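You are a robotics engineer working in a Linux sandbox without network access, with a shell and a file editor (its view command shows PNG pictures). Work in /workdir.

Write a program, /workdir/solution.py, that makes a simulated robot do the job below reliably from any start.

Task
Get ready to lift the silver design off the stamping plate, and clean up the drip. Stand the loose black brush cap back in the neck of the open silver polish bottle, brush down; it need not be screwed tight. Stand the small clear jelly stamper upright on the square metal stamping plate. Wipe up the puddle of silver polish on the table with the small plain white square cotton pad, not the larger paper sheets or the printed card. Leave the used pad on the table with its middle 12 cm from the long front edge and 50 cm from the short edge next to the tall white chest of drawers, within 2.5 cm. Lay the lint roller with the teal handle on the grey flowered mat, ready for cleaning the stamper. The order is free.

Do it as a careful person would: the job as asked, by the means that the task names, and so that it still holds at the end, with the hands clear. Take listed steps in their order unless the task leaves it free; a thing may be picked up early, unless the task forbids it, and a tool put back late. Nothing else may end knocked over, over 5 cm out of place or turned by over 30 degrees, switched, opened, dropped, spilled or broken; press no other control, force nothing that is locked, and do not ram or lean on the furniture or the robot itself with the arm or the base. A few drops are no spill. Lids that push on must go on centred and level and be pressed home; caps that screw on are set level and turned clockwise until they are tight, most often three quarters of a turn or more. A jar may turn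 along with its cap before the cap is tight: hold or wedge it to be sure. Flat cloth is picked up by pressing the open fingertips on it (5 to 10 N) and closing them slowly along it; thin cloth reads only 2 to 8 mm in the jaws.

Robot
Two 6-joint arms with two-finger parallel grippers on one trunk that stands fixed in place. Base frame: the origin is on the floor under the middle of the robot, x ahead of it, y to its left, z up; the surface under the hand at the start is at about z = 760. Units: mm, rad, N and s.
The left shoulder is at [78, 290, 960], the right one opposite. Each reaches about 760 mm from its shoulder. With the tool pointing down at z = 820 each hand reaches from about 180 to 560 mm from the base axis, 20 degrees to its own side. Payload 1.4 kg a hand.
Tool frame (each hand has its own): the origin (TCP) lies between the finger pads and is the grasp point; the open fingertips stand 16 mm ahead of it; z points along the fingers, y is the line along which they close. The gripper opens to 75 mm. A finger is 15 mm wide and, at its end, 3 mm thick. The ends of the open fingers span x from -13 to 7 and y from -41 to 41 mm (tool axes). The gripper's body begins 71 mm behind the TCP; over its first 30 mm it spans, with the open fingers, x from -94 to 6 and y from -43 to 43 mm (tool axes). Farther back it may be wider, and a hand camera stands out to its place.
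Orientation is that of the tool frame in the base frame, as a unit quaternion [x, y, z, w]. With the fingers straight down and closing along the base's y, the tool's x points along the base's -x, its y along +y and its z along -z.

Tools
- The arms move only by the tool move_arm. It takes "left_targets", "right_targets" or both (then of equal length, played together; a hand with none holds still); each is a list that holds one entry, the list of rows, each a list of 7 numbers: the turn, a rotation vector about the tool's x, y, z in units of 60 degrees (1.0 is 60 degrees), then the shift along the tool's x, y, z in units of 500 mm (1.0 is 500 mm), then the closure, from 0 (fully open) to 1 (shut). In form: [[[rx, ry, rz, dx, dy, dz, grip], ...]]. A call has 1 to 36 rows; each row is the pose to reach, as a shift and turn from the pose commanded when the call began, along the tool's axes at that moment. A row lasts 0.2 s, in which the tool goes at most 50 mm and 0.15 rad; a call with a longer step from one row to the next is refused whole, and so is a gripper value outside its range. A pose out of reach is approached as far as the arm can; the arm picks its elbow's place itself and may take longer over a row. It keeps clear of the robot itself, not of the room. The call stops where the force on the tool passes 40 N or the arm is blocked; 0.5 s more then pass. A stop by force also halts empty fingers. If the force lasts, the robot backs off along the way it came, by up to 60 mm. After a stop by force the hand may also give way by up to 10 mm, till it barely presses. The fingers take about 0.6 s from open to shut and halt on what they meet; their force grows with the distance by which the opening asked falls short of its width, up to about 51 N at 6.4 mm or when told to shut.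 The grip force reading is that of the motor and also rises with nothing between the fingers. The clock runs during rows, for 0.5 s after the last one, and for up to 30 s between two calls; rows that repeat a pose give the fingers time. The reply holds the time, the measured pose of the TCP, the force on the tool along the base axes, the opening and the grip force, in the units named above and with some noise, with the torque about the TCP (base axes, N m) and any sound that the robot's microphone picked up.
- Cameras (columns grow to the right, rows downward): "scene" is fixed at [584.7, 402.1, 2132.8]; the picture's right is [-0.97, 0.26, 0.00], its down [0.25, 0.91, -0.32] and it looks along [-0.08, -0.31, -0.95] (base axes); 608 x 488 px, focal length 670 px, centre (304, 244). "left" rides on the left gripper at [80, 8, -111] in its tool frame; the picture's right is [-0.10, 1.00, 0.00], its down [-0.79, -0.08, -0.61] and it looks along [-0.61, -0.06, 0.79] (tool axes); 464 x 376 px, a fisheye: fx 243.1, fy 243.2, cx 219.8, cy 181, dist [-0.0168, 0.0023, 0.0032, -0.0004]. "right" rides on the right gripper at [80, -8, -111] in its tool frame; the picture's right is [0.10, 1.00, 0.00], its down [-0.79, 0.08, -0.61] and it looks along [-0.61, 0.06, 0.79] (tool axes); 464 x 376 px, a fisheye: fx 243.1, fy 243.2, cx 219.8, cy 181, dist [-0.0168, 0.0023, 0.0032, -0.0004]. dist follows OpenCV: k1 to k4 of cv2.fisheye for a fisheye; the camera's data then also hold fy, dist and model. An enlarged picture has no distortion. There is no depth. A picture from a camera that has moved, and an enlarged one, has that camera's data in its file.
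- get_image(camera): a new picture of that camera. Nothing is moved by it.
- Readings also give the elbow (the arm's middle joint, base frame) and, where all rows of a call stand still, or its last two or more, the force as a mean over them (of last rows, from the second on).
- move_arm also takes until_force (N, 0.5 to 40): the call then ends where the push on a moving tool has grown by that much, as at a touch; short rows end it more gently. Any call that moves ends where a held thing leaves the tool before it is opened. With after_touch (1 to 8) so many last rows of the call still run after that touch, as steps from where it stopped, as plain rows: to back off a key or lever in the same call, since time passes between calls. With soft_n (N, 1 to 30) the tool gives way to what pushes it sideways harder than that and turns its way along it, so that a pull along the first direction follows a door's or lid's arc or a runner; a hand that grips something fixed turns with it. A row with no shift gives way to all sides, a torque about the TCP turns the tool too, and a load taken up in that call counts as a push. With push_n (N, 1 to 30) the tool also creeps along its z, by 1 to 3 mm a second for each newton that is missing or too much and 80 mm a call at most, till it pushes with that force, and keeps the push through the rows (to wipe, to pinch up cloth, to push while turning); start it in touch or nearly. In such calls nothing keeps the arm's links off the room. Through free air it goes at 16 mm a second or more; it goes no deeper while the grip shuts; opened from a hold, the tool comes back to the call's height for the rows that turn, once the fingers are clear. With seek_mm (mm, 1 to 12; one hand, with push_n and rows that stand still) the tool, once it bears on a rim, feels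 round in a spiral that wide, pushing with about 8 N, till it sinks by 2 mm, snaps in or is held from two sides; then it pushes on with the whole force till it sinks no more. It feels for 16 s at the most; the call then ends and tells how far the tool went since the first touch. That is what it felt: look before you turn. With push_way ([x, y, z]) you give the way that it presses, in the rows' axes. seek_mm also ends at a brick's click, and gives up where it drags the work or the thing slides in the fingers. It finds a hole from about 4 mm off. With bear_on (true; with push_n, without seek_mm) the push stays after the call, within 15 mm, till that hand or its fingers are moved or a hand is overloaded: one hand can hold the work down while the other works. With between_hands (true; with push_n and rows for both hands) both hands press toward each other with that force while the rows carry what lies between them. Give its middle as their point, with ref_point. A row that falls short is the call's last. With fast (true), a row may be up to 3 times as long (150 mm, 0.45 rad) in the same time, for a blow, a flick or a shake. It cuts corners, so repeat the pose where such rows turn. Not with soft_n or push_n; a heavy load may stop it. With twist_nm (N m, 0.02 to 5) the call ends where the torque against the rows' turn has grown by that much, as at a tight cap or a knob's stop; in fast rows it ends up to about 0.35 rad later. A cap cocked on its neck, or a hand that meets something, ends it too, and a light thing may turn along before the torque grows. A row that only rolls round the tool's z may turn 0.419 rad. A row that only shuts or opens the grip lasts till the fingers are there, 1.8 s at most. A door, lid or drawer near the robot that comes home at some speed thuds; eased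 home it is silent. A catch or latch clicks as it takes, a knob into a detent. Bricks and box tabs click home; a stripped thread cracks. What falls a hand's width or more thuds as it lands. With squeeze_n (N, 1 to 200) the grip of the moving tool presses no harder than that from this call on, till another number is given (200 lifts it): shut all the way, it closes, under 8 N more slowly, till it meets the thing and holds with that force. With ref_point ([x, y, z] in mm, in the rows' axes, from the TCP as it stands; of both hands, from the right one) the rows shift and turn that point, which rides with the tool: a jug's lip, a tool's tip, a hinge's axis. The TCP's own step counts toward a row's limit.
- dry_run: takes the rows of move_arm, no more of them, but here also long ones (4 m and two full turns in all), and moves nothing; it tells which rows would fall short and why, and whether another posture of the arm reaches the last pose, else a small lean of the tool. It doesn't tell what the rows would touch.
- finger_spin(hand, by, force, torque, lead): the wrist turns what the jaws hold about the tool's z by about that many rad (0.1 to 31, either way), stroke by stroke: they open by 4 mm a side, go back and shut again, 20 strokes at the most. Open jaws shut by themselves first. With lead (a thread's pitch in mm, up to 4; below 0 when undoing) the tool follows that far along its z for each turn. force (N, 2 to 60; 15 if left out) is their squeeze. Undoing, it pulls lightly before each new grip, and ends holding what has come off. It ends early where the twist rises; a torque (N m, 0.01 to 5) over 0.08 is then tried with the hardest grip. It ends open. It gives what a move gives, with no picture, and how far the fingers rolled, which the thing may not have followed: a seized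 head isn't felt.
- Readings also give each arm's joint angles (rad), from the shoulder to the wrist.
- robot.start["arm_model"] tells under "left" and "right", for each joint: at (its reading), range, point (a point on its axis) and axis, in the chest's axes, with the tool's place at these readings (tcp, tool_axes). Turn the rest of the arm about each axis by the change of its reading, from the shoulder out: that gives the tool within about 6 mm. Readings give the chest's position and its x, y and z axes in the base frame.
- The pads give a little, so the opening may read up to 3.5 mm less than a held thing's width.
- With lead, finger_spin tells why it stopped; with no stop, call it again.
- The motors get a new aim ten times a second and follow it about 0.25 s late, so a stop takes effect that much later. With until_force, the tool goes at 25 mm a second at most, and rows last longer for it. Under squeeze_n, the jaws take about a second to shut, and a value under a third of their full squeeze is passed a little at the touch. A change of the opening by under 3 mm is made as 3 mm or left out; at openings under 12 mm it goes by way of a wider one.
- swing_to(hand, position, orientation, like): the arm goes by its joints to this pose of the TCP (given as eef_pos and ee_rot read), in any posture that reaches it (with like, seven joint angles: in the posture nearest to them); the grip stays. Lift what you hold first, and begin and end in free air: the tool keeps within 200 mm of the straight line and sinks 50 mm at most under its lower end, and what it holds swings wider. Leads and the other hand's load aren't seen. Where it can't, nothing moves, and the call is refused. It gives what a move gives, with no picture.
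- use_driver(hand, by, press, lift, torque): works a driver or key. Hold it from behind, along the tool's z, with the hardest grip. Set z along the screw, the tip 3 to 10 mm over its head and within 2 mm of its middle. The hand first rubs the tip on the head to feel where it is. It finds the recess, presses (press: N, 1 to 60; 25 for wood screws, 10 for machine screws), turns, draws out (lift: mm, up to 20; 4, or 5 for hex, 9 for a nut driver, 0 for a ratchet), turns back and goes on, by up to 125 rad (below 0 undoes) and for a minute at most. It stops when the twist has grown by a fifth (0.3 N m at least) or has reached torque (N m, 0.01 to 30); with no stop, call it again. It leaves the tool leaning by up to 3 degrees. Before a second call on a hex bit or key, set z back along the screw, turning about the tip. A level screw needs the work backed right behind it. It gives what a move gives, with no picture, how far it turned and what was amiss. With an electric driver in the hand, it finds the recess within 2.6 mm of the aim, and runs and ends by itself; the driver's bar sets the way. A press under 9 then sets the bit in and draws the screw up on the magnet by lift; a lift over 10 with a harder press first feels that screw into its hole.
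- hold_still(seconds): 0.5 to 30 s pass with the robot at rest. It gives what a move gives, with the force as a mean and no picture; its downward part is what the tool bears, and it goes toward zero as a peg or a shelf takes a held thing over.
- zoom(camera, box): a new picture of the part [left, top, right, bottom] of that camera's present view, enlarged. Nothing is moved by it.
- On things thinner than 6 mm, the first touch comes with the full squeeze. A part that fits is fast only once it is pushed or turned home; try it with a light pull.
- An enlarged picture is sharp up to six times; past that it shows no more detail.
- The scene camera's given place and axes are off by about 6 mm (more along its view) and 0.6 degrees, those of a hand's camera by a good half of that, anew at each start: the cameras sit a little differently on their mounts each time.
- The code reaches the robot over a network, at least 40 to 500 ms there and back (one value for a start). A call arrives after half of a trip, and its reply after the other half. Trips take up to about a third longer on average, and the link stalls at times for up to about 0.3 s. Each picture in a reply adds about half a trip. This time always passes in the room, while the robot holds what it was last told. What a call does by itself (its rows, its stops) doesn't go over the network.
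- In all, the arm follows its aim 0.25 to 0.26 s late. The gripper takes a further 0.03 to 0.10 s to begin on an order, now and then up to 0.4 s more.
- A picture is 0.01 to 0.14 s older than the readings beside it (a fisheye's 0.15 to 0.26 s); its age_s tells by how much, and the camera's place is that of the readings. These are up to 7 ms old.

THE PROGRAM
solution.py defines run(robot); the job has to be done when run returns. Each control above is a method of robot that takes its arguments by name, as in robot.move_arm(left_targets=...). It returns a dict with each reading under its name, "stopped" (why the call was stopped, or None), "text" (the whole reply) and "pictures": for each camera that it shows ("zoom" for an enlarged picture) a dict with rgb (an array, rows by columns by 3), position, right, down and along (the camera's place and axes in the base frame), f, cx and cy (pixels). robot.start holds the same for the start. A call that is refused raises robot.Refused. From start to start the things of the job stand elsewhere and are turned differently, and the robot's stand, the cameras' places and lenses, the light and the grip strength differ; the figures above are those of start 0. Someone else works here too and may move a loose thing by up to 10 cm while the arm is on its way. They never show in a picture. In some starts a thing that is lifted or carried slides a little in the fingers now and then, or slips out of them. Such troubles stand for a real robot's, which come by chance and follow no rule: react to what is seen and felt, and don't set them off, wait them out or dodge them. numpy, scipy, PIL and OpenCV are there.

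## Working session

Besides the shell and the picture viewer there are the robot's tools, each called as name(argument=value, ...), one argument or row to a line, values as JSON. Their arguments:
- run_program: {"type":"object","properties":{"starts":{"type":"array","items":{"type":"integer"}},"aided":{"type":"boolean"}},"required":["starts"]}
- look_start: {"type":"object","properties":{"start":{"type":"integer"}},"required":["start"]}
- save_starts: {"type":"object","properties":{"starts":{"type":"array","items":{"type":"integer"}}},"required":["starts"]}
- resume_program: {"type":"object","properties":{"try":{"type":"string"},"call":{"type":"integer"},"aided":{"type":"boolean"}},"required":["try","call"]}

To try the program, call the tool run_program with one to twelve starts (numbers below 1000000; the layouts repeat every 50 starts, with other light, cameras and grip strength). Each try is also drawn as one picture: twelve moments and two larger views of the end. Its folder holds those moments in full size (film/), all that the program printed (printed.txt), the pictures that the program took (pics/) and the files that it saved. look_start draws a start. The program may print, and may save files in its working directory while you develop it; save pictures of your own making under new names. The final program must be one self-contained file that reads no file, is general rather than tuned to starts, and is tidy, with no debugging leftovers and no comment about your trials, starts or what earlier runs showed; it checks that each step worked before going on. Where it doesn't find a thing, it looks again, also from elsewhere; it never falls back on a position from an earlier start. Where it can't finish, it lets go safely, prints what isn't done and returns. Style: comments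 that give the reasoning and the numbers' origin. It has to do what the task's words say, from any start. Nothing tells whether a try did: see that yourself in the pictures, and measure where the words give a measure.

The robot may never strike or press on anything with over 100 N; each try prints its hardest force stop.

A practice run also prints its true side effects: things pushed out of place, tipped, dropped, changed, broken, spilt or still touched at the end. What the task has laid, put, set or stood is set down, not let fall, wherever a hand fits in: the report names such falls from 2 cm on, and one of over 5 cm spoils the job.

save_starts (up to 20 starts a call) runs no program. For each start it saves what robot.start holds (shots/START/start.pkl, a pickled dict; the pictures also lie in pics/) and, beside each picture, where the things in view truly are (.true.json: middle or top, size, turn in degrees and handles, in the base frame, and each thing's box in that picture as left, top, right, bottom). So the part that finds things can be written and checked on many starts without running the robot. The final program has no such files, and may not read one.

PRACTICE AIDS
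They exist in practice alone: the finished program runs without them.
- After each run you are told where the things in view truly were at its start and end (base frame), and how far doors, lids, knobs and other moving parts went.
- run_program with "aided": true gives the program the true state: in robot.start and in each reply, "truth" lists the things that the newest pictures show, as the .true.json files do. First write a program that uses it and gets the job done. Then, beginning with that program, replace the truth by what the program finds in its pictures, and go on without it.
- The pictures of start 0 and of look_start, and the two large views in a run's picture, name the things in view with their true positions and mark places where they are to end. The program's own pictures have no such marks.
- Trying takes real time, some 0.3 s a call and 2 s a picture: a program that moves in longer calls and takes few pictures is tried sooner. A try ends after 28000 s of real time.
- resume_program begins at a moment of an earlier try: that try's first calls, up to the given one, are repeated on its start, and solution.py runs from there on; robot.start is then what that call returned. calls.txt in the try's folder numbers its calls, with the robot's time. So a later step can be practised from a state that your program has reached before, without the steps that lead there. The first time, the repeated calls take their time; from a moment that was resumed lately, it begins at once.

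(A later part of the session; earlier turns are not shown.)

run_program(
  starts=[1,8,5,3,9,19,6,13,4,0],
  aided=true,
)

```text
start 1: the program ran to its end; ended at 160 s after 98 calls; force stops 0; side effects: silver polish/cap is still touched; picture: runs/039_start1/film.png
truly, at the start (base frame, mm): polish brush cap middle [591.0, 35.0, 770.0], turned 32.0 degrees; silver stamping polish middle [506.0, 38.0, 785.0], turned 76.0 degrees; jelly stamper middle [612.0, 233.0, 784.0], turned 47.0 degrees; penguin stamping plate middle [589.0, 62.0, 762.0], turned 126.0 degrees; cotton pad middle [350.0, -100.0, 761.0], its own corners [[319.0, -77.0, 761.0], [327.0, -131.0, 761.0], [381.0, -123.0, 761.0], [373.0, -69.0, 761.0]], 100% lying open; table front strip top [305.0, 50.0, 760.0], turned -90.0 degrees; lint roller middle [381.0, 378.0, 783.0], turned -129.0 degrees; flowered work mat middle [598.0, 50.0, 761.0], turned -90.0 degrees; practice nail on the grey stand middle [483.0, 165.0, 778.0], turned -78.0 degrees; sticky roll middle [349.0, 338.0, 783.0], turned to -0.0 degrees (shut 0.0, open 360.0); practice nail on the white stand middle [490.0, 220.0, 778.0], turned -95.0 degrees; polish brush cap middle [505.0, -205.0, 798.0], turned -115.0 degrees; blue stamping polish middle [505.0, -205.0, 783.0], turned -115.0 degrees; practice nail on the pink stand middle [500.0, 305.0, 777.0], turned -86.0 degrees; practice nail on the black stand middle [550.0, 225.0, 778.0], turned -104.0 degrees; polish brush cap middle [515.0, -265.0, 798.0], turned -101.0 degrees
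truly, at the end (base frame, mm): polish brush cap middle [591.0, 35.0, 778.0], turned 114.0 degrees; silver stamping polish middle [506.0, 38.0, 785.0], turned 76.0 degrees; jelly stamper middle [612.0, 233.0, 784.0], turned 47.0 degrees; penguin stamping plate middle [589.0, 62.0, 762.0], turned 126.0 degrees; cotton pad middle [350.0, -100.0, 761.0], its own corners [[319.0, -77.0, 761.0], [327.0, -131.0, 761.0], [381.0, -123.0, 761.0], [373.0, -69.0, 761.0]], 100% lying open; table front strip top [305.0, 50.0, 760.0], turned -90.0 degrees; lint roller middle [381.0, 378.0, 783.0], turned -129.0 degrees; flowered work mat middle [598.0, 50.0, 761.0], turned -90.0 degrees; scraper card middle [599.0, -39.0, 762.0], turned -93.0 degrees; paper towel middle [652.0, -54.0, 762.0], its own corners [[590.0, -10.0, 762.0], [631.0, -128.0, 762.0], [715.0, -98.0, 762.0], [674.0, 19.0, 762.0]], 100% lying open; practice nail on the grey stand middle [483.0, 165.0, 778.0], turned -78.0 degrees; practice nail on the black stand middle [550.0, 225.0, 778.0], turned -104.0 degrees; practice nail on the white stand middle [490.0, 220.0, 778.0], turned -95.0 degrees; jelly stamper head middle [612.0, 233.0, 813.0], slid to -0.0 (shut 0.0, open 4.0); black stamping polish middle [575.0, -210.0, 783.0], turned -87.0 degrees; polish brush cap middle [575.0, -210.0, 798.0], turned -87.0 degrees
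truly, parts that move: sticky roll turns from 0 (shut) to 360 (open) degrees: -0 at the start, -0 to -0 on the way, -0 at the end; jelly stamper head slides from 0 (shut) to 4 (open) mm: -0 at the start, -0 to -0 on the way, -0 at the end
~~~~~~~~~~~~^^
  File "/workdir/devrun.py", line 12, in g
    if after: after(r,*a,**k)
              ~~~~~^^^^^^^^^^
  File "/workdir/devrun.py", line 46, in grip_after
    dev.keep('grip',view,name=e.SHAPE.name,taken=ST['g'],grip=e.grip,mount=e.arm.mount,n=ST['r'].n,x=e.x,bottle=getattr(e,'bottle',None),truth=truth_of(e),pose=e.arm.pose())
                                                                                                                                               ~~~~~~~~^^^
  File "/workdir/devrun.py", line 42, in truth_of
    return {t['name']:t for t in sorted(T,key=lambda t:t['centre'][1])}
                                 ~~~~~~^^^^^^^^^^^^^^^^^^^^^^^^^^^^^^^
  File "/workdir/devrun.py", line 42, in <lambda>
    return {t['name']:t for t in sorted(T,key=lambda t:t['centre'][1])}
                                                       ~^^^^^^^^^^
KeyError: 'centre'

calls 98 time None real 163s goal err None

start 8: the program ran to its end; ended at 159 s after 96 calls; force stops 0; side effects: silver polish/cap is still touched; picture: runs/039_start8/film.png
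truly, at the start (base frame, mm): polish brush cap middle [541.0, -15.0, 770.0], turned 32.0 degrees; silver stamping polish middle [482.0, 77.0, 785.0], turned -80.0 degrees; jelly stamper middle [651.0, 59.0, 784.0], turned 85.0 degrees; penguin stamping plate middle [539.0, 12.0, 762.0], turned 126.0 degrees; cotton pad middle [300.0, -150.0, 761.0], its own corners [[269.0, -127.0, 761.0], [277.0, -181.0, 761.0], [331.0, -173.0, 761.0], [323.0, -119.0, 761.0]], 100% lying open; table front strip top [255.0, 0.0, 760.0], turned -90.0 degrees; lint roller middle [268.0, 289.0, 783.0], turned 38.0 degrees; flowered work mat middle [548.0, 0.0, 761.0], turned -90.0 degrees; practice nail on the grey stand middle [433.0, 115.0, 778.0], turned -78.0 degrees; practice nail on the white stand middle [440.0, 170.0, 778.0], turned -95.0 degrees; polish brush cap middle [455.0, -255.0, 798.0], turned -115.0 degrees; sticky roll middle [308.0, 321.0, 783.0], turned to -0.0 degrees (shut 0.0, open 360.0); blue stamping polish middle [455.0, -255.0, 783.0], turned -115.0 degrees; practice nail on the pink stand middle [450.0, 255.0, 777.0], turned -86.0 degrees; practice nail on the black stand middle [500.0, 175.0, 778.0], turned -104.0 degrees; polish brush cap middle [465.0, -315.0, 798.0], turned -101.0 degrees
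truly, at the end (base frame, mm): polish brush cap middle [544.0, -14.0, 784.0], turned 32.0 degrees; silver stamping polish middle [482.0, 77.0, 785.0], turned -80.0 degrees; jelly stamper middle [651.0, 59.0, 784.0], turned 85.0 degrees; penguin stamping plate middle [540.0, 13.0, 762.0], turned 125.0 degrees; cotton pad middle [300.0, -150.0, 761.0], its own corners [[269.0, -127.0, 761.0], [277.0, -181.0, 761.0], [331.0, -173.0, 761.0], [323.0, -119.0, 761.0]], 100% lying open; table front strip top [255.0, 0.0, 760.0], turned -90.0 degrees; lint roller middle [268.0, 289.0, 783.0], turned 38.0 degrees; flowered work mat middle [548.0, 0.0, 761.0], turned -90.0 degrees; scraper card middle [549.0, -89.0, 762.0], turned -93.0 degrees; paper towel middle [602.0, -104.0, 762.0], its own corners [[540.0, -60.0, 762.0], [581.0, -178.0, 762.0], [665.0, -148.0, 762.0], [624.0, -30.0, 762.0]], 100% lying open; jelly stamper head middle [651.0, 59.0, 813.0], slid to -0.0 (shut 0.0, open 4.0); practice nail on the grey stand middle [433.0, 115.0, 778.0], turned -78.0 degrees; practice nail on the black stand middle [500.0, 175.0, 778.0], turned -104.0 degrees; practice nail on the white stand middle [440.0, 170.0, 778.0], turned -95.0 degrees; black stamping polish middle [525.0, -260.0, 783.0], turned -87.0 degrees; polish brush cap middle [525.0, -260.0, 798.0], turned -87.0 degrees
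truly, parts that move: sticky roll turns from 0 (shut) to 360 (open) degrees: -0 at the start, -0 to -0 on the way, -0 at the end; jelly stamper head slides from 0 (shut) to 4 (open) mm: -0 at the start, -0 to -0 on the way, -0 at the end
~~~~~~~~~~~~^^
  File "/workdir/devrun.py", line 12, in g
    if after: after(r,*a,**k)
              ~~~~~^^^^^^^^^^
  File "/workdir/devrun.py", line 46, in grip_after
    dev.keep('grip',view,name=e.SHAPE.name,taken=ST['g'],grip=e.grip,mount=e.arm.mount,n=ST['r'].n,x=e.x,bottle=getattr(e,'bottle',None),truth=truth_of(e),pose=e.arm.pose())
                                                                                                                                               ~~~~~~~~^^^
  File "/workdir/devrun.py", line 42, in truth_of
    return {t['name']:t for t in sorted(T,key=lambda t:t['centre'][1])}
                                 ~~~~~~^^^^^^^^^^^^^^^^^^^^^^^^^^^^^^^
  File "/workdir/devrun.py", line 42, in <lambda>
    return {t['name']:t for t in sorted(T,key=lambda t:t['centre'][1])}
                                                       ~^^^^^^^^^^
KeyError: 'centre'

calls 96 time None real 162s goal err None

start 5: the program ran to its end; ended at 152 s after 101 calls; force stops 0; side effects: silver polish/cap is still touched; picture: runs/039_start5/film.png
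truly, at the start (base frame, mm): polish brush cap middle [591.0, 85.0, 770.0], turned 32.0 degrees; silver stamping polish middle [540.0, 19.0, 785.0], turned 115.0 degrees; jelly stamper middle [675.0, 239.0, 784.0], turned -40.0 degrees; penguin stamping plate middle [589.0, 112.0, 762.0], turned 126.0 degrees; cotton pad middle [350.0, -50.0, 761.0], its own corners [[319.0, -27.0, 761.0], [327.0, -81.0, 761.0], [381.0, -73.0, 761.0], [373.0, -19.0, 761.0]], 100% lying open; table front strip top [305.0, 100.0, 760.0], turned -90.0 degrees; lint roller middle [316.0, 223.0, 783.0], turned -168.0 degrees; flowered work mat middle [598.0, 100.0, 761.0], turned -90.0 degrees; sticky roll middle [265.0, 212.0, 783.0], turned to -0.0 degrees (shut 0.0, open 360.0); practice nail on the grey stand middle [483.0, 215.0, 778.0], turned -78.0 degrees; practice nail on the white stand middle [490.0, 270.0, 778.0], turned -95.0 degrees; polish brush cap middle [505.0, -155.0, 798.0], turned -115.0 degrees; practice nail on the pink stand middle [500.0, 355.0, 777.0], turned -86.0 degrees; practice nail on the black stand middle [550.0, 275.0, 778.0], turned -104.0 degrees; blue stamping polish middle [505.0, -155.0, 783.0], turned -115.0 degrees; polish brush cap middle [515.0, -215.0, 798.0], turned -101.0 degrees
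truly, at the end (base frame, mm): polish brush cap middle [590.0, 85.0, 776.0], turned -88.0 degrees; silver stamping polish middle [540.0, 19.0, 785.0], turned 115.0 degrees; jelly stamper middle [675.0, 239.0, 784.0], turned -40.0 degrees; penguin stamping plate middle [591.0, 112.0, 762.0], turned 127.0 degrees; cotton pad middle [350.0, -50.0, 761.0], its own corners [[319.0, -27.0, 761.0], [327.0, -81.0, 761.0], [381.0, -73.0, 761.0], [373.0, -19.0, 761.0]], 100% lying open; table front strip top [305.0, 100.0, 760.0], turned -90.0 degrees; lint roller middle [316.0, 223.0, 783.0], turned -168.0 degrees; flowered work mat middle [598.0, 100.0, 761.0], turned -90.0 degrees; scraper card middle [599.0, 11.0, 762.0], turned -93.0 degrees; paper towel middle [652.0, -4.0, 762.0], its own corners [[590.0, 40.0, 762.0], [631.0, -78.0, 762.0], [715.0, -48.0, 762.0], [674.0, 69.0, 762.0]], 100% lying open; practice nail on the grey stand middle [483.0, 215.0, 778.0], turned -78.0 degrees; jelly stamper head middle [675.0, 239.0, 813.0], slid to -0.0 (shut 0.0, open 4.0); practice nail on the black stand middle [550.0, 275.0, 778.0], turned -104.0 degrees; practice nail on the white stand middle [490.0, 270.0, 778.0], turned -95.0 degrees; black stamping polish middle [575.0, -160.0, 783.0], turned -87.0 degrees; polish brush cap middle [575.0, -160.0, 798.0], turned -87.0 degrees
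truly, parts that move: sticky roll turns from 0 (shut) to 360 (open) degrees: -0 at the start, -0 to -0 on the way, -0 at the end; jelly stamper head slides from 0 (shut) to 4 (open) mm: -0 at the start, -0 to -0 on the way, -0 at the end; dispenser lid turns from 0 (shut) to 125 (open) degrees: 0 at the start, 0 to 0 on the way, 0 at the end
~~~~~~~~~~~~^^
  File "/workdir/devrun.py", line 12, in g
    if after: after(r,*a,**k)
              ~~~~~^^^^^^^^^^
  File "/workdir/devrun.py", line 46, in grip_after
    dev.keep('grip',view,name=e.SHAPE.name,taken=ST['g'],grip=e.grip,mount=e.arm.mount,n=ST['r'].n,x=e.x,bottle=getattr(e,'bottle',None),truth=truth_of(e),pose=e.arm.pose())
                                                                                                                                               ~~~~~~~~^^^
  File "/workdir/devrun.py", line 42, in truth_of
    return {t['name']:t for t in sorted(T,key=lambda t:t['centre'][1])}
                                 ~~~~~~^^^^^^^^^^^^^^^^^^^^^^^^^^^^^^^
  File "/workdir/devrun.py", line 42, in <lambda>
    return {t['name']:t for t in sorted(T,key=lambda t:t['centre'][1])}
                                                       ~^^^^^^^^^^
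KeyError: 'centre'

calls 101 time None real 164s goal err None

start 3: the program ran to its end; ended at 208 s after 147 calls; force stops 0; side effects: stamper is still touched; picture: runs/039_start3/film.png
truly, at the start (base frame, mm): polish brush cap middle [641.0, 85.0, 770.0], turned 32.0 degrees; silver stamping polish middle [569.0, 130.0, 785.0], turned 146.0 degrees; jelly stamper middle [620.0, 202.0, 784.0], turned 95.0 degrees; penguin stamping plate middle [639.0, 112.0, 762.0], turned 126.0 degrees; cotton pad middle [400.0, -50.0, 761.0], its own corners [[369.0, -27.0, 761.0], [377.0, -81.0, 761.0], [431.0, -73.0, 761.0], [423.0, -19.0, 761.0]], 100% lying open; table front strip top [355.0, 100.0, 760.0], turned -90.0 degrees; lint roller middle [293.0, 361.0, 783.0], turned -61.0 degrees; flowered work mat middle [648.0, 100.0, 761.0], turned -90.0 degrees; sticky roll middle [317.0, 316.0, 783.0], turned to -0.0 degrees (shut 0.0, open 360.0); practice nail on the grey stand middle [533.0, 215.0, 778.0], turned -78.0 degrees; practice nail on the white stand middle [540.0, 270.0, 778.0], turned -95.0 degrees; practice nail on the pink stand middle [550.0, 355.0, 777.0], turned -86.0 degrees; polish brush cap middle [555.0, -155.0, 798.0], turned -115.0 degrees; jelly stamper head middle [620.0, 202.0, 813.0], slid to -0.0 (shut 0.0, open 4.0); practice nail on the yellow stand middle [555.0, 415.0, 777.0], turned -68.0 degrees; practice nail on the black stand middle [600.0, 275.0, 778.0], turned -104.0 degrees
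truly, at the end (base frame, mm): polish brush cap middle [639.0, 86.0, 771.0], turned 36.0 degrees; silver stamping polish middle [569.0, 130.0, 785.0], turned 146.0 degrees; jelly stamper middle [618.0, 200.0, 794.0], turned 95.0 degrees; penguin stamping plate middle [640.0, 112.0, 762.0], turned 126.0 degrees; cotton pad middle [400.0, -50.0, 761.0], its own corners [[369.0, -27.0, 761.0], [377.0, -81.0, 761.0], [431.0, -73.0, 761.0], [423.0, -19.0, 761.0]], 100% lying open; table front strip top [355.0, 100.0, 760.0], turned -90.0 degrees; lint roller middle [293.0, 361.0, 783.0], turned -61.0 degrees; flowered work mat middle [648.0, 100.0, 761.0], turned -90.0 degrees; jelly stamper head middle [618.0, 200.0, 823.0], slid to -0.0 (shut 0.0, open 4.0); practice nail on the black stand middle [600.0, 275.0, 778.0], turned -104.0 degrees; practice nail on the grey stand middle [533.0, 215.0, 778.0], turned -78.0 degrees; practice nail on the white stand middle [540.0, 270.0, 778.0], turned -95.0 degrees; practice nail on the green stand middle [610.0, 355.0, 777.0], turned -77.0 degrees; practice nail on the pink stand middle [550.0, 355.0, 777.0], turned -86.0 degrees; scraper card middle [649.0, 11.0, 762.0], turned -93.0 degrees; practice nail on the purple stand middle [622.0, 418.0, 777.0], turned -98.0 degrees
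truly, parts that move: sticky roll turns from 0 (shut) to 360 (open) degrees: -0 at the start, -0 to -0 on the way, -0 at the end; jelly stamper head slides from 0 (shut) to 4 (open) mm: -0 at the start, -0 to -0 on the way, -0 at the end
Could not stand the brush cap in the bottle this time: the left hand does not get to where it is sent
Could not stand the brush cap in the bottle this time: neither arm can take the brush cap to its place
~~~~~~~~~~~~^^
  File "/workdir/devrun.py", line 12, in g
    if after: after(r,*a,**k)
              ~~~~~^^^^^^^^^^
  File "/workdir/devrun.py", line 46, in grip_after
    dev.keep('grip',view,name=e.SHAPE.name,taken=ST['g'],grip=e.grip,mount=e.arm.mount,n=ST['r'].n,x=e.x,bottle=getattr(e,'bottle',None),truth=truth_of(e),pose=e.arm.pose())
                                                                                                                                               ~~~~~~~~^^^
  File "/workdir/devrun.py", line 42, in truth_of
    return {t['name']:t for t in sorted(T,key=lambda t:t['centre'][1])}
                                 ~~~~~~^^^^^^^^^^^^^^^^^^^^^^^^^^^^^^^
  File "/workdir/devrun.py", line 42, in <lambda>
    return {t['name']:t for t in sorted(T,key=lambda t:t['centre'][1])}
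                                                       ~^^^^^^^^^^
KeyError: 'centre'

calls 147 time None real 240s goal err None

start 9: the program ran to its end; ended at 145 s after 85 calls; force stops 0; side effects: none; picture: runs/039_start9/film.png
truly, at the start (base frame, mm): polish brush cap middle [591.0, 35.0, 770.0], turned 32.0 degrees; silver stamping polish middle [497.0, 64.0, 785.0], turned -37.0 degrees; jelly stamper middle [633.0, 139.0, 784.0], turned -161.0 degrees; penguin stamping plate middle [589.0, 62.0, 762.0], turned 126.0 degrees; cotton pad middle [350.0, -100.0, 761.0], its own corners [[319.0, -77.0, 761.0], [327.0, -131.0, 761.0], [381.0, -123.0, 761.0], [373.0, -69.0, 761.0]], 100% lying open; table front strip top [305.0, 50.0, 760.0], turned -90.0 degrees; lint roller middle [339.0, 461.0, 783.0], turned 3.0 degrees; flowered work mat middle [598.0, 50.0, 761.0], turned -90.0 degrees; practice nail on the grey stand middle [483.0, 165.0, 778.0], turned -78.0 degrees; practice nail on the white stand middle [490.0, 220.0, 778.0], turned -95.0 degrees; practice nail on the pink stand middle [500.0, 305.0, 777.0], turned -86.0 degrees; polish brush cap middle [505.0, -205.0, 798.0], turned -115.0 degrees; practice nail on the black stand middle [550.0, 225.0, 778.0], turned -104.0 degrees; blue stamping polish middle [505.0, -205.0, 783.0], turned -115.0 degrees; practice nail on the yellow stand middle [505.0, 365.0, 777.0], turned -68.0 degrees; sticky roll middle [390.0, 463.0, 783.0], turned to -0.0 degrees (shut 0.0, open 360.0)
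truly, at the end (base frame, mm): polish brush cap middle [591.0, 35.0, 770.0], turned 32.0 degrees; silver stamping polish middle [497.0, 64.0, 785.0], turned -37.0 degrees; jelly stamper middle [633.0, 139.0, 784.0], turned -161.0 degrees; penguin stamping plate middle [589.0, 62.0, 762.0], turned 126.0 degrees; cotton pad middle [303.0, -202.0, 761.0], its own corners [[269.0, -184.0, 761.0], [285.0, -236.0, 761.0], [338.0, -221.0, 761.0], [322.0, -168.0, 761.0]], 100% lying open; table front strip top [305.0, 50.0, 760.0], turned -90.0 degrees; lint roller middle [339.0, 461.0, 783.0], turned 3.0 degrees; flowered work mat middle [598.0, 50.0, 761.0], turned -90.0 degrees; sticky roll middle [390.0, 463.0, 783.0], turned to -0.0 degrees (shut 0.0, open 360.0)
truly, parts that move: sticky roll turns from 0 (shut) to 360 (open) degrees: -0 at the start, -0 to -0 on the way, -0 at the end; jelly stamper head slides from 0 (shut) to 4 (open) mm: -0 at the start, -0 to -0 on the way, -0 at the end
plain

start 19: the program ran to its end; ended at 154 s after 118 calls; force stops 0; side effects: none; picture: runs/039_start19/film.png
truly, at the start (base frame, mm): polish brush cap middle [591.0, -15.0, 770.0], turned 32.0 degrees; silver stamping polish middle [531.0, -102.0, 785.0], turned 47.0 degrees; jelly stamper middle [539.0, 105.0, 784.0], turned -112.0 degrees; penguin stamping plate middle [589.0, 12.0, 762.0], turned 126.0 degrees; cotton pad middle [350.0, -150.0, 761.0], its own corners [[319.0, -127.0, 761.0], [327.0, -181.0, 761.0], [381.0, -173.0, 761.0], [373.0, -119.0, 761.0]], 100% lying open; table front strip top [305.0, 0.0, 760.0], turned -90.0 degrees; lint roller middle [331.0, 259.0, 783.0], turned 119.0 degrees; flowered work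 mat middle [598.0, 0.0, 761.0], turned -90.0 degrees; sticky roll middle [306.0, 304.0, 783.0], turned to -0.0 degrees (shut 0.0, open 360.0); polish brush cap middle [505.0, -255.0, 798.0], turned -115.0 degrees; practice nail on the grey stand middle [483.0, 115.0, 778.0], turned -78.0 degrees; practice nail on the white stand middle [490.0, 170.0, 778.0], turned -95.0 degrees; jelly stamper head middle [539.0, 105.0, 813.0], slid to -0.0 (shut 0.0, open 4.0); blue stamping polish middle [505.0, -255.0, 783.0], turned -115.0 degrees; practice nail on the pink stand middle [500.0, 255.0, 777.0], turned -86.0 degrees; polish brush cap middle [515.0, -315.0, 798.0], turned -101.0 degrees
truly, at the end (base frame, mm): polish brush cap middle [591.0, -15.0, 770.0], turned 32.0 degrees; silver stamping polish middle [531.0, -102.0, 785.0], turned 47.0 degrees; jelly stamper middle [539.0, 105.0, 784.0], turned -112.0 degrees; penguin stamping plate middle [589.0, 12.0, 762.0], turned 126.0 degrees; cotton pad middle [302.0, -253.0, 761.0], its own corners [[271.0, -229.0, 761.0], [279.0, -284.0, 761.0], [333.0, -276.0, 761.0], [326.0, -222.0, 761.0]], 100% lying open; table front strip top [305.0, 0.0, 760.0], turned -90.0 degrees; lint roller middle [331.0, 259.0, 783.0], turned 119.0 degrees; flowered work mat middle [598.0, 0.0, 761.0], turned -90.0 degrees; sticky roll middle [306.0, 304.0, 783.0], turned to -0.0 degrees (shut 0.0, open 360.0); polish brush cap middle [520.0, -380.0, 798.0], turned -59.0 degrees
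truly, parts that move: sticky roll turns from 0 (shut) to 360 (open) degrees: -0 at the start, -0 to -0 on the way, -0 at the end; jelly stamper head slides from 0 (shut) to 4 (open) mm: -0 at the start, -0 to -0 on the way, -0 at the end
raised

start 6: the program ran to its end; ended at 194 s after 115 calls; force stops 0; side effects: none; picture: runs/039_start6/film.png
truly, at the start (base frame, mm): polish brush cap middle [591.0, 35.0, 770.0], turned 32.0 degrees; silver stamping polish middle [516.0, 60.0, 785.0], turned 91.0 degrees; jelly stamper middle [595.0, 154.0, 784.0], turned -146.0 degrees; penguin stamping plate middle [589.0, 62.0, 762.0], turned 126.0 degrees; cotton pad middle [350.0, -100.0, 761.0], its own corners [[319.0, -77.0, 761.0], [327.0, -131.0, 761.0], [381.0, -123.0, 761.0], [373.0, -69.0, 761.0]], 100% lying open; table front strip top [305.0, 50.0, 760.0], turned -90.0 degrees; lint roller middle [353.0, 393.0, 783.0], turned -154.0 degrees; flowered work mat middle [598.0, 50.0, 761.0], turned -90.0 degrees; sticky roll middle [306.0, 370.0, 783.0], turned to -0.0 degrees (shut 0.0, open 360.0); practice nail on the white stand middle [490.0, 220.0, 778.0], turned -95.0 degrees; practice nail on the grey stand middle [483.0, 165.0, 778.0], turned -78.0 degrees; practice nail on the pink stand middle [500.0, 305.0, 777.0], turned -86.0 degrees; practice nail on the yellow stand middle [505.0, 365.0, 777.0], turned -68.0 degrees; practice nail on the black stand middle [550.0, 225.0, 778.0], turned -104.0 degrees; practice nail on the green stand middle [560.0, 305.0, 777.0], turned -77.0 degrees; jelly stamper head middle [595.0, 154.0, 813.0], slid to -0.0 (shut 0.0, open 4.0)
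truly, at the end (base frame, mm): polish brush cap middle [591.0, 35.0, 770.0], turned 32.0 degrees; silver stamping polish middle [516.0, 60.0, 785.0], turned 91.0 degrees; jelly stamper middle [595.0, 154.0, 784.0], turned -146.0 degrees; penguin stamping plate middle [589.0, 62.0, 762.0], turned 126.0 degrees; cotton pad middle [292.0, -204.0, 761.0], its own corners [[263.0, -179.0, 761.0], [267.0, -234.0, 761.0], [322.0, -229.0, 761.0], [318.0, -175.0, 761.0]], 100% lying open; table front strip top [305.0, 50.0, 760.0], turned -90.0 degrees; lint roller middle [353.0, 393.0, 783.0], turned -154.0 degrees; flowered work mat middle [598.0, 50.0, 761.0], turned -90.0 degrees; sticky roll middle [306.0, 370.0, 783.0], turned to -0.0 degrees (shut 0.0, open 360.0)
truly, parts that move: sticky roll turns from 0 (shut) to 360 (open) degrees: -0 at the start, -0 to -0 on the way, -0 at the end; jelly stamper head slides from 0 (shut) to 4 (open) mm: -0 at the start, -0 to -0 on the way, -0 at the end
long
Trouble('the pad does not follow the fingers')

start 13: the program ran to its end; ended at 160 s after 107 calls; force stops 0; side effects: none; picture: runs/039_start13/film.png
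truly, at the start (base frame, mm): polish brush cap middle [591.0, 35.0, 770.0], turned 32.0 degrees; silver stamping polish middle [498.0, -122.0, 785.0], turned -55.0 degrees; jelly stamper middle [663.0, 157.0, 784.0], turned -100.0 degrees; penguin stamping plate middle [589.0, 62.0, 762.0], turned 126.0 degrees; cotton pad middle [350.0, -100.0, 761.0], its own corners [[319.0, -77.0, 761.0], [327.0, -131.0, 761.0], [381.0, -123.0, 761.0], [373.0, -69.0, 761.0]], 100% lying open; table front strip top [305.0, 50.0, 760.0], turned -90.0 degrees; lint roller middle [345.0, 330.0, 783.0], turned -165.0 degrees; flowered work mat middle [598.0, 50.0, 761.0], turned -90.0 degrees; sticky roll middle [295.0, 316.0, 783.0], turned to -0.0 degrees (shut 0.0, open 360.0); polish brush cap middle [505.0, -205.0, 798.0], turned -115.0 degrees; blue stamping polish middle [505.0, -205.0, 783.0], turned -115.0 degrees; polish brush cap middle [515.0, -265.0, 798.0], turned -101.0 degrees; practice nail on the grey stand middle [483.0, 165.0, 778.0], turned -78.0 degrees; practice nail on the white stand middle [490.0, 220.0, 778.0], turned -95.0 degrees; white stamping polish middle [515.0, -265.0, 783.0], turned -101.0 degrees; polish brush cap middle [575.0, -210.0, 798.0], turned -87.0 degrees
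truly, at the end (base frame, mm): polish brush cap middle [591.0, 35.0, 770.0], turned 32.0 degrees; silver stamping polish middle [498.0, -122.0, 785.0], turned -55.0 degrees; jelly stamper middle [663.0, 157.0, 784.0], turned -100.0 degrees; penguin stamping plate middle [589.0, 62.0, 762.0], turned 126.0 degrees; cotton pad middle [304.0, -203.0, 761.0], its own corners [[274.0, -179.0, 761.0], [280.0, -233.0, 761.0], [334.0, -226.0, 761.0], [328.0, -172.0, 761.0]], 100% lying open; table front strip top [305.0, 50.0, 760.0], turned -90.0 degrees; lint roller middle [345.0, 330.0, 783.0], turned -165.0 degrees; flowered work mat middle [598.0, 50.0, 761.0], turned -90.0 degrees; sticky roll middle [295.0, 316.0, 783.0], turned to -0.0 degrees (shut 0.0, open 360.0)
truly, parts that move: sticky roll turns from 0 (shut) to 360 (open) degrees: -0 at the start, -0 to -0 on the way, -0 at the end; jelly stamper head slides from 0 (shut) to 4 (open) mm: -0 at the start, -0 to -0 on the way, -0 at the end
back

start 4: the program ran to its end; ended at 218 s after 109 calls; force stops 0; side effects: none; picture: runs/039_start4/film.png
truly, at the start (base frame, mm): polish brush cap middle [591.0, -15.0, 770.0], turned 32.0 degrees; silver stamping polish middle [530.0, -147.0, 785.0], turned -17.0 degrees; jelly stamper middle [720.0, 177.0, 784.0], turned 75.0 degrees; penguin stamping plate middle [589.0, 12.0, 762.0], turned 126.0 degrees; cotton pad middle [350.0, -150.0, 761.0], its own corners [[319.0, -127.0, 761.0], [327.0, -181.0, 761.0], [381.0, -173.0, 761.0], [373.0, -119.0, 761.0]], 100% lying open; table front strip top [305.0, 0.0, 760.0], turned -90.0 degrees; lint roller middle [358.0, 186.0, 783.0], turned 73.0 degrees; flowered work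 mat middle [598.0, 0.0, 761.0], turned -90.0 degrees; sticky roll middle [373.0, 236.0, 783.0], turned to -0.0 degrees (shut 0.0, open 360.0); practice nail on the grey stand middle [483.0, 115.0, 778.0], turned -78.0 degrees; practice nail on the white stand middle [490.0, 170.0, 778.0], turned -95.0 degrees; polish brush cap middle [505.0, -255.0, 798.0], turned -115.0 degrees; blue stamping polish middle [505.0, -255.0, 783.0], turned -115.0 degrees; practice nail on the pink stand middle [500.0, 255.0, 777.0], turned -86.0 degrees; polish brush cap middle [515.0, -315.0, 798.0], turned -101.0 degrees; practice nail on the black stand middle [550.0, 175.0, 778.0], turned -104.0 degrees
truly, at the end (base frame, mm): polish brush cap middle [591.0, -15.0, 770.0], turned 32.0 degrees; silver stamping polish middle [530.0, -147.0, 785.0], turned -17.0 degrees; jelly stamper middle [720.0, 177.0, 784.0], turned 75.0 degrees; penguin stamping plate middle [589.0, 12.0, 762.0], turned 126.0 degrees; cotton pad middle [296.0, -251.0, 761.0], its own corners [[258.0, -250.0, 761.0], [296.0, -288.0, 761.0], [334.0, -251.0, 761.0], [298.0, -213.0, 761.0]], 100% lying open; table front strip top [305.0, 0.0, 760.0], turned -90.0 degrees; lint roller middle [358.0, 186.0, 783.0], turned 73.0 degrees; flowered work mat middle [598.0, 0.0, 761.0], turned -90.0 degrees; sticky roll middle [373.0, 236.0, 783.0], turned to -0.0 degrees (shut 0.0, open 360.0)
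truly, parts that move: sticky roll turns from 0 (shut) to 360 (open) degrees: -0 at the start, -0 to -0 on the way, -0 at the end
circle
Trouble('the pad does not follow the fingers')

start 0: the program ran to its end; ended at 146 s after 108 calls; force stops 0; side effects: none; picture: runs/039_start0/film.png
truly, at the start (base frame, mm): polish brush cap middle [641.0, 35.0, 770.0], turned 32.0 degrees; silver stamping polish middle [564.0, 45.0, 785.0], turned -66.0 degrees; jelly stamper middle [654.0, 183.0, 784.0], turned -109.0 degrees; penguin stamping plate middle [639.0, 62.0, 762.0], turned 126.0 degrees; cotton pad middle [400.0, -100.0, 761.0], its own corners [[369.0, -77.0, 761.0], [377.0, -131.0, 761.0], [431.0, -123.0, 761.0], [423.0, -69.0, 761.0]], 100% lying open; table front strip top [355.0, 50.0, 760.0], turned -90.0 degrees; lint roller middle [380.0, 295.0, 783.0], turned -150.0 degrees; flowered work mat middle [648.0, 50.0, 761.0], turned -90.0 degrees; sticky roll middle [336.0, 270.0, 783.0], turned to -0.0 degrees (shut 0.0, open 360.0); practice nail on the grey stand middle [533.0, 165.0, 778.0], turned -78.0 degrees; practice nail on the white stand middle [540.0, 220.0, 778.0], turned -95.0 degrees; polish brush cap middle [555.0, -205.0, 798.0], turned -115.0 degrees; practice nail on the pink stand middle [550.0, 305.0, 777.0], turned -86.0 degrees; practice nail on the black stand middle [600.0, 225.0, 778.0], turned -104.0 degrees; blue stamping polish middle [555.0, -205.0, 783.0], turned -115.0 degrees; jelly stamper head middle [654.0, 183.0, 813.0], slid to -0.0 (shut 0.0, open 4.0)
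truly, at the end (base frame, mm): polish brush cap middle [641.0, 35.0, 770.0], turned 32.0 degrees; silver stamping polish middle [564.0, 45.0, 785.0], turned -66.0 degrees; jelly stamper middle [654.0, 183.0, 784.0], turned -109.0 degrees; penguin stamping plate middle [639.0, 62.0, 762.0], turned 126.0 degrees; cotton pad middle [352.0, -203.0, 761.0], its own corners [[316.0, -192.0, 761.0], [341.0, -240.0, 761.0], [389.0, -214.0, 761.0], [363.0, -166.0, 761.0]], 100% lying open; table front strip top [355.0, 50.0, 760.0], turned -90.0 degrees; lint roller middle [380.0, 295.0, 783.0], turned -150.0 degrees; flowered work mat middle [648.0, 50.0, 761.0], turned -90.0 degrees; sticky roll middle [336.0, 270.0, 783.0], turned to -0.0 degrees (shut 0.0, open 360.0)
truly, parts that move: sticky roll turns from 0 (shut) to 360 (open) degrees: -0 at the start, -0 to -0 on the way, -0 at the end; jelly stamper head slides from 0 (shut) to 4 (open) mm: -0 at the start, -0 to -0 on the way, -0 at the end
twice
```

```bash
cd /workdir; sed -i "s/T=ST\['r'\].last.get('truth') or \[\];/T=[t for t in ST['r'].last.get('truth') or [] if 'centre' in t];/" devrun.py; for s in 1 8 5 3; do grep -v "^ \|SURVEY\|^$\|Trace\|KeyE" runs/039_start$s/log.txt | cut -c1-130; done; for s in 6 4; do grep -v "^ \|SURVEY\|^$\|Trace" runs/039_start$s/log.txt | cut -c1-130 | tail -22; done
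cat > t35.py <<'E'
from data import *
ims=[]
for run in sys.argv[1:]:
    V=dev.views(run,M);t=open(f'runs/{run}/printed.txt').read().strip()[:12]
    m=[v for v in V if v.tag[0]=='m' and v.tag[1:].isdigit()]
    for v in m[1:]:
        a,b=(cv2.GaussianBlur(u.rgb.astype(np.float32),(0,0),.8) for u in (m[0],v));r=b/(a+1e-3);r/=np.median(r,axis=(0,1))
        im=b/np.median(b[:,500:],axis=(0,1));ims.append(label(cv2.resize(np.uint8(np.clip((im-.55)/.6,0,1)*255),None,fx=.6,fy=.6,interpolation=cv2.INTER_AREA),run[9:]+' '+t))
save('v/a.png',tile(ims,3))
E
python3 t35.py 039_start{9,19,6,13,4,0}
```

```text
[58] ERRAND the brush cap right cost 1.0 lean at place 56 grip [-11.3  -0.5 780.4] goal [ 593.9 -361.8   57.2] 153
[62]    fit the brush cap moved [ 0.2 -0.4] [0.] score 0.57 reach 12 camz 892
[65]   settle x1 z 810 [-0.1 -2.4  2.9] 0.3deg
[66]    fit the brush cap moved [0. 0.] [0.] score 0.59 reach 3 camz 855
[69]   settle x1 z 790 [ 0.4 -1.8  0.6] 0.3deg
[81]   settle x4 z 780 [ 1.7  1.6 -0.6] 1.3deg
[82]   jaws 0 15.4
[86]   travelled, height 32 w 15.1
[87]    grip slip [ 0.3 -0.   0.2] -0.1 q 0.83 w 15.1
[91]   travelled, height 25 w 15.1
[97]   settle x2 z 790 [-0.7 -1.3 -1.4] 0.2deg
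[98]    grip slip [-0.3  0.1  0.4] 0.4 q 0.75 w 15.1
During handling of the above exception, another exception occurred:
[58] ERRAND the brush cap left cost 0.7 lean at place 46 grip [-14.1   0.4 779.6] goal [-304.2 -655.7   57.2] 72
[62]    fit the brush cap moved [-0.2 -0.6] [-0.7] score 0.40 reach 12 camz 870
[65]   settle x1 z 810 [-1.2  2.2  5.9] 1.1deg
[66]    fit the brush cap moved [0.6 0.1] [1.1] score 0.43 reach 3 camz 841
[69]   settle x1 z 790 [ 0.3 -0.5  0. ] 0.4deg
[81]   settle x4 z 780 [ 1.9 -1.6  0.6] 2.2deg
[82]   jaws 0 15.0
[86]   travelled, height 102 w 15.0
[87]    grip slip [-1.1 -0.  -1.4] -0.1 q 0.58 w 15.0
[91]   travelled, height 104 w 15.0
[95]   settle x1 z 788 [ 0.7 -0.   3.6] 0.5deg
[96]    grip slip [-2.  -0.3  4.1] 2.0 q 0.51 w 15.0
During handling of the above exception, another exception occurred:
[58] ERRAND the brush cap left cost 0.9 lean at place 58 grip [-10.7   0.5 780.6] goal [-179.  -841.3   57.2] 81
[62]    fit the brush cap moved [-0.4  0.6] [-1.3] score 0.51 reach 12 camz 899
[65]   settle x1 z 811 [ 0.4 -0.7  5.7] 1.4deg
[66]    fit the brush cap moved [0.2 0. ] [0.] score 0.54 reach 3 camz 862
[69]   settle x1 z 791 [-0.8 -0.5 -2. ] 1.4deg
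[81]   settle x4 z 781 [ 1.9 -1.4  0.8] 2.0deg
[82]   jaws 0 15.2
[86]   travelled, height 63 w 15.2
[87]    grip slip [-1.5 -0.1  0.4] 0.3 q 0.70 w 15.2
[91]   travelled, height 56 w 15.2
[100]   settle x3 z 791 [-0.4  0.  -4.1] 0.5deg
[101]    grip slip [0.1 0.1 0.1] 0.1 q 0.68 w 15.2
During handling of the above exception, another exception occurred:
[52] ERRAND the brush cap left cost 0.7 lean at place 46 grip [-14.1   0.  779.2] goal [   1.4 -735.7   57.2] 96
[56]    fit the brush cap moved [ 0.  -0.4] [-0.7] score 0.43 reach 12 camz 871
[59]   settle x1 z 809 [-2.5 -0.9  3.4] 0.6deg
[60]    fit the brush cap moved [0.1 0. ] [1.1] score 0.42 reach 3 camz 833
[63]   settle x1 z 789 [ 0.6 -0.6 -0.8] 1.2deg
[78] Could not stand the brush cap in the bottle this time: the left hand does not get to where it is sent
[94] Could not stand the brush cap in the bottle this time: neither arm can take the brush cap to its place
[110] ERRAND the stamper left cost 0.7 lean at place 40 grip [  0.   0. 801.] goal [  -7.5   12.  -760. ] -15
[114]    fit the stamper moved [-0.6  0.6] [] score 0.41 reach 12 camz 899
[117]   settle x1 z 831 [ 0.6 -2.4  5.8] 0.3deg
[118]    fit the stamper moved [0.1 0. ] [] score 0.43 reach 3 camz 867
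[121]   settle x1 z 811 [3.5 0.5 6.4] 1.0deg
[133]   settle x4 z 801 [-0.9  1.6 -0.5] 0.4deg
[134]   jaws 0 32.2
[138]   travelled, height 18 w 32.2
[139]    grip slip [-0.1 -0.   0.2] 0.1 q 0.26 w 32.2
[143]   travelled, height 10 w 32.2
[146]   settle x1 z 811 [-2.2 -2.  -0. ] 0.7deg
[147]    grip slip [-0.1 -0.1  0.2] 0.1 q 0.25 w 32.2
During handling of the above exception, another exception occurred:
[54]    fit the cotton pad moved [ 0.  -0.2] [0.] score 1.16 reach 12 camz 950
[57]   settle x1 z 800 [ 1.6 -0.7  3.5] 0.8deg
[58]    fit the cotton pad moved [0.1 0.2] [-0.2] score 0.91 reach 6 camz 913
[61]   settle x1 z 782 [-0.1 -0.6  0.5] 0.7deg
[62]   pressed [0.4 0.1 1.8]
[66]    fit the cotton pad moved [0.  0.3] [-0.3] score 0.74 reach 10 camz 890
[66]   slid, pad off [ 1.6 -4.1] hand off pad [ 0.4 -0.2  1.9] F [-1.9, -3.1, 3.0]
[70]    fit the cotton pad moved [ 0.  -0.5] [0.] score 0.62 reach 10 camz 891
[70]   slid, pad off [ 4.1 -4.1] hand off pad [0.4 0.2 2.4] F [-3.7, -8.9, 3.7]
[75]    fit the cotton pad moved [1.6 3.3] [-1.6] score 0.70 reach 10 camz 896
[79]    fit the cotton pad moved [ 0.8 -0.3] [-1.3] score 0.70 reach 10 camz 894
[83]    fit the cotton pad moved [ 0.3 -0.2] [0.] score 0.70 reach 10 camz 892
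[87]    fit the cotton pad moved [ 0.  -0.2] [-0.3] score 0.71 reach 10 camz 891
[91]    fit the cotton pad moved [ 0.2 -0.6] [-1.] score 0.68 reach 10 camz 889
[95]    fit the cotton pad moved [-0.2 -0.3] [0.3] score 0.68 reach 10 camz 887
[99]    fit the cotton pad moved [ 0.  -0.9] [-0.7] score 0.71 reach 10 camz 885
[103]    fit the cotton pad moved [ 0.  -0.9] [0.] score 0.69 reach 10 camz 886
[105]   jaws 32 31.9
[110]    fit the cotton pad moved [-4.1  6. ] [0.4] score 0.49 reach 5 camz 886
[110]    fit the cotton pad moved [-2.8 -0.2] [1.] score 0.78 reach 10 camz 910
[110]   clings False lift [-7.   0.5 23.9]
main.Trouble: the pad does not follow the fingers
[46]    fit the cotton pad moved [ 0.  -0.2] [0.] score 1.21 reach 12 camz 946
[49]   settle x1 z 800 [ 1.3 -0.1  3.8] 0.7deg
[50]    fit the cotton pad moved [0.3 0.2] [-0.4] score 0.94 reach 6 camz 909
[53]   settle x1 z 782 [-0.6 -0.9 -0.2] 0.7deg
[54]   pressed [-0.5 -0.5  2.8]
[58]    fit the cotton pad moved [-0.2  0.5] [0.7] score 0.80 reach 10 camz 885
[58]   slid, pad off [ 0.4 -4.4] hand off pad [-0.4 -1.   2.4] F [-3.1, -1.8, 3.8]
[64]    fit the cotton pad moved [ 5.3 10.8] [15.] score 0.13 reach 10 camz 888
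[64] path end [-6.6 32.5]
[69]    fit the cotton pad moved [-12.3  -3.4] [21.5] score 0.35 reach 10 camz 890
[73]    fit the cotton pad moved [-3.8 -3.8] [-1.3] score 0.74 reach 10 camz 888
[77]    fit the cotton pad moved [ 0.  -0.2] [0.3] score 0.75 reach 10 camz 887
[81]    fit the cotton pad moved [ 0.  -0.3] [-0.3] score 0.73 reach 10 camz 886
[85]    fit the cotton pad moved [ 0.  -0.9] [-0.3] score 0.75 reach 10 camz 885
[89]    fit the cotton pad moved [ 0.  -0.3] [0.3] score 0.79 reach 10 camz 883
[93]    fit the cotton pad moved [ 0.  -0.6] [0.] score 0.78 reach 10 camz 881
[97]    fit the cotton pad moved [ 1.4 -1.9] [1.3] score 0.66 reach 10 camz 881
[99]   jaws 32 32.2
[104]    fit the cotton pad moved [-1.4  3.8] [-1.9] score 0.35 reach 5 camz 880
[104]    fit the cotton pad moved [-3.  -0.2] [-1.3] score 0.69 reach 10 camz 912
[104]   clings False lift [-6.9  1.4 31.3]
main.Trouble: the pad does not follow the fingers
```

View /workdir/v/a.png

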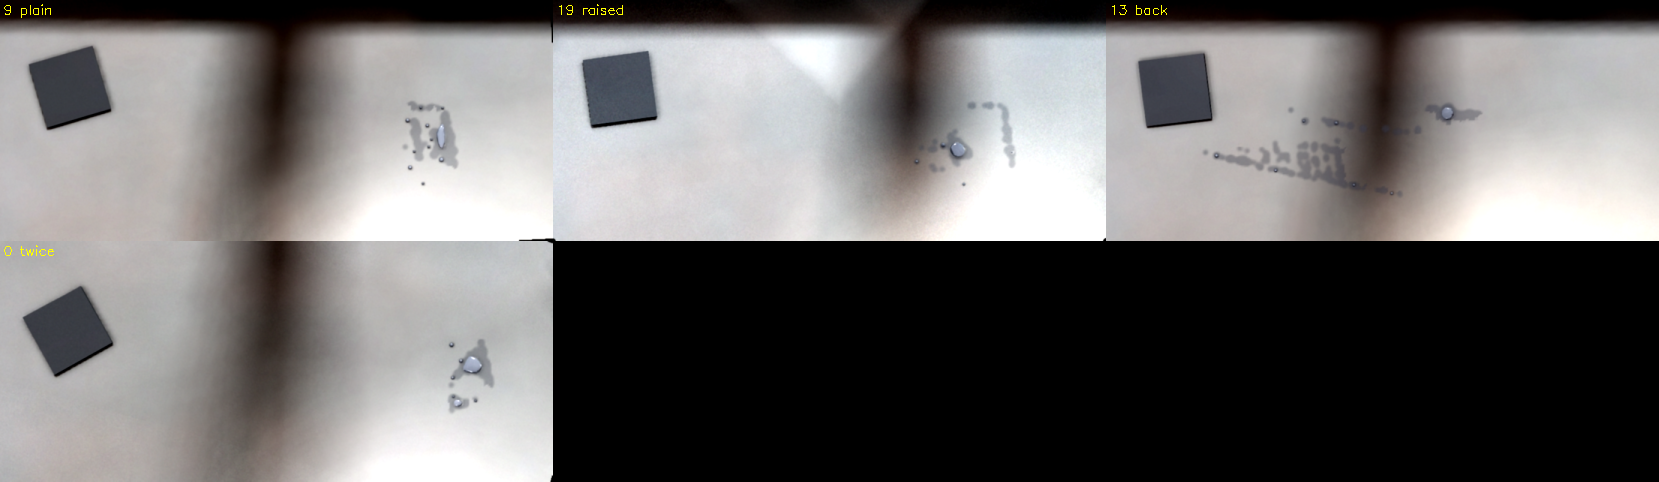

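```bash
cd /workdir; cat > t36.py <<'E'
from data import *
out=[]
for run in sorted(os.path.basename(r) for r in glob.glob('runs/03[0-39]_start*')):
    try: V=dev.views(run,M)
    except Exception: continue
    m=[v for v in V if v.tag[0]=='m' and v.tag[1:].isdigit()]
    if len(m)<2: continue
    line=run
    for v in m:
        ed=Edges(v,1.2);pl=Plan.__new__(Plan);pl.__dict__.update(ed.__dict__);pl.step=.5;pl.z=760.
        H,W=v.rgb.shape[:2];pl.points=v.hit(np.stack(np.meshgrid(np.arange(W),np.arange(H)),-1).astype(float),760.);pl.relief=np.zeros((H,W),np.float32)
        x,sc=PAD.find(pl,2)[0];d=block(x,0,0,(0,0))[0];inn=block(x,0,0,(22,22))[0](pl.points)<=0;dd=block(x,0,0,(27.5,27.5))[0](pl.points);ring=(dd>4)&(dd<10)
        sh=np.log(v.rgb+1.);r=np.median(sh[inn],0)-np.median(sh[ring],0)
        tint=pl.blurred(sh[...,2]-sh[...,0],.6);tint-=cv2.resize(ndimage.median_filter(tint[::8,::8],17),(W,H));g=pl.blurred(sh.mean(2),.5);g-=cv2.resize(ndimage.median_filter(g[::4,::4],(35,9)),(W,H))
        ok=(dd>3)&(np.arange(H)[:,None]>60)&(np.arange(H)[:,None]<H-30)
        bead=broad((tint>.055)&(tint<.2)&ok,2).sum()/4;film=broad((tint>.02)&(tint<.2)&ok,2).sum()/4
        line+=f' | {np.exp(r.mean()):.3f} b{bead:.0f} f{film-bead:.0f}'+('' if sc>.6 else '?')
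    print(line)
E
python3 t36.py
```

```text
030_start1 | 1.288 b1068 f346 | 0.947 b430 f250 | 0.910 b298 f242
030_start6 | 1.298 b1044 f306 | 0.899 b242 f244
030_start9 | 1.317 b1073 f305 | 0.799 b62 f119?
031_start1 | 1.288 b1066 f347 | 0.957 b407 f321 | 1.274 b274 f342? | 0.929 b308 f487 | 0.958 b195 f476 | 0.934 b238 f311 | 0.927 b177 f192
031_start6 | 1.301 b1044 f310 | 0.742 b306 f499 | 0.758 b136 f924 | 0.767 b124 f644 | 0.805 b136 f750 | 0.804 b102 f533 | 0.796 b17 f756
031_start9 | 1.317 b1072 f298 | 0.894 b341 f502 | 0.854 b223 f811? | 0.880 b202 f757 | 0.874 b128 f282 | 0.877 b125 f628 | 0.887 b100 f192
032_start1 | 1.288 b1064 f350 | 0.748 b108 f410 | 0.774 b168 f338 | 0.852 b0 f0 | 0.802 b0 f0 | 0.840 b0 f0
032_start6 | 1.298 b1048 f307 | 0.912 b484 f524 | 1.281 b313 f345?
032_start9 | 1.314 b1076 f306 | 0.888 b349 f516 | 0.835 b146 f675? | 0.984 b70 f522? | 0.982 b101 f269 | 0.933 b128 f166
033_start0 | 1.271 b1062 f234 | 0.955 b370 f279
033_start1 | 1.288 b1066 f348 | 0.862 b361 f407?
033_start13 | 1.289 b1036 f324 | 0.735 b119 f297
033_start19 | 1.157 b657 f1116 | 0.656 b9 f822
033_start2 | 1.163 b1082 f414 | 1.882 b391 f1541?
033_start4 | 1.155 b1086 f409 | 0.832 b397 f502
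033_start6 | 1.298 b1044 f309 | 0.733 b82 f370
033_start9 | 1.317 b1073 f304 | 0.717 b206 f602
039_start0 | 1.164 b1064 f235 | 0.724 b142 f180
039_start13 | 1.170 b1032 f325 | 0.726 b102 f1041
039_start19 | 1.168 b667 f1040 | 0.704 b114 f577
039_start9 | 1.180 b1070 f341 | 0.714 b81 f138
```

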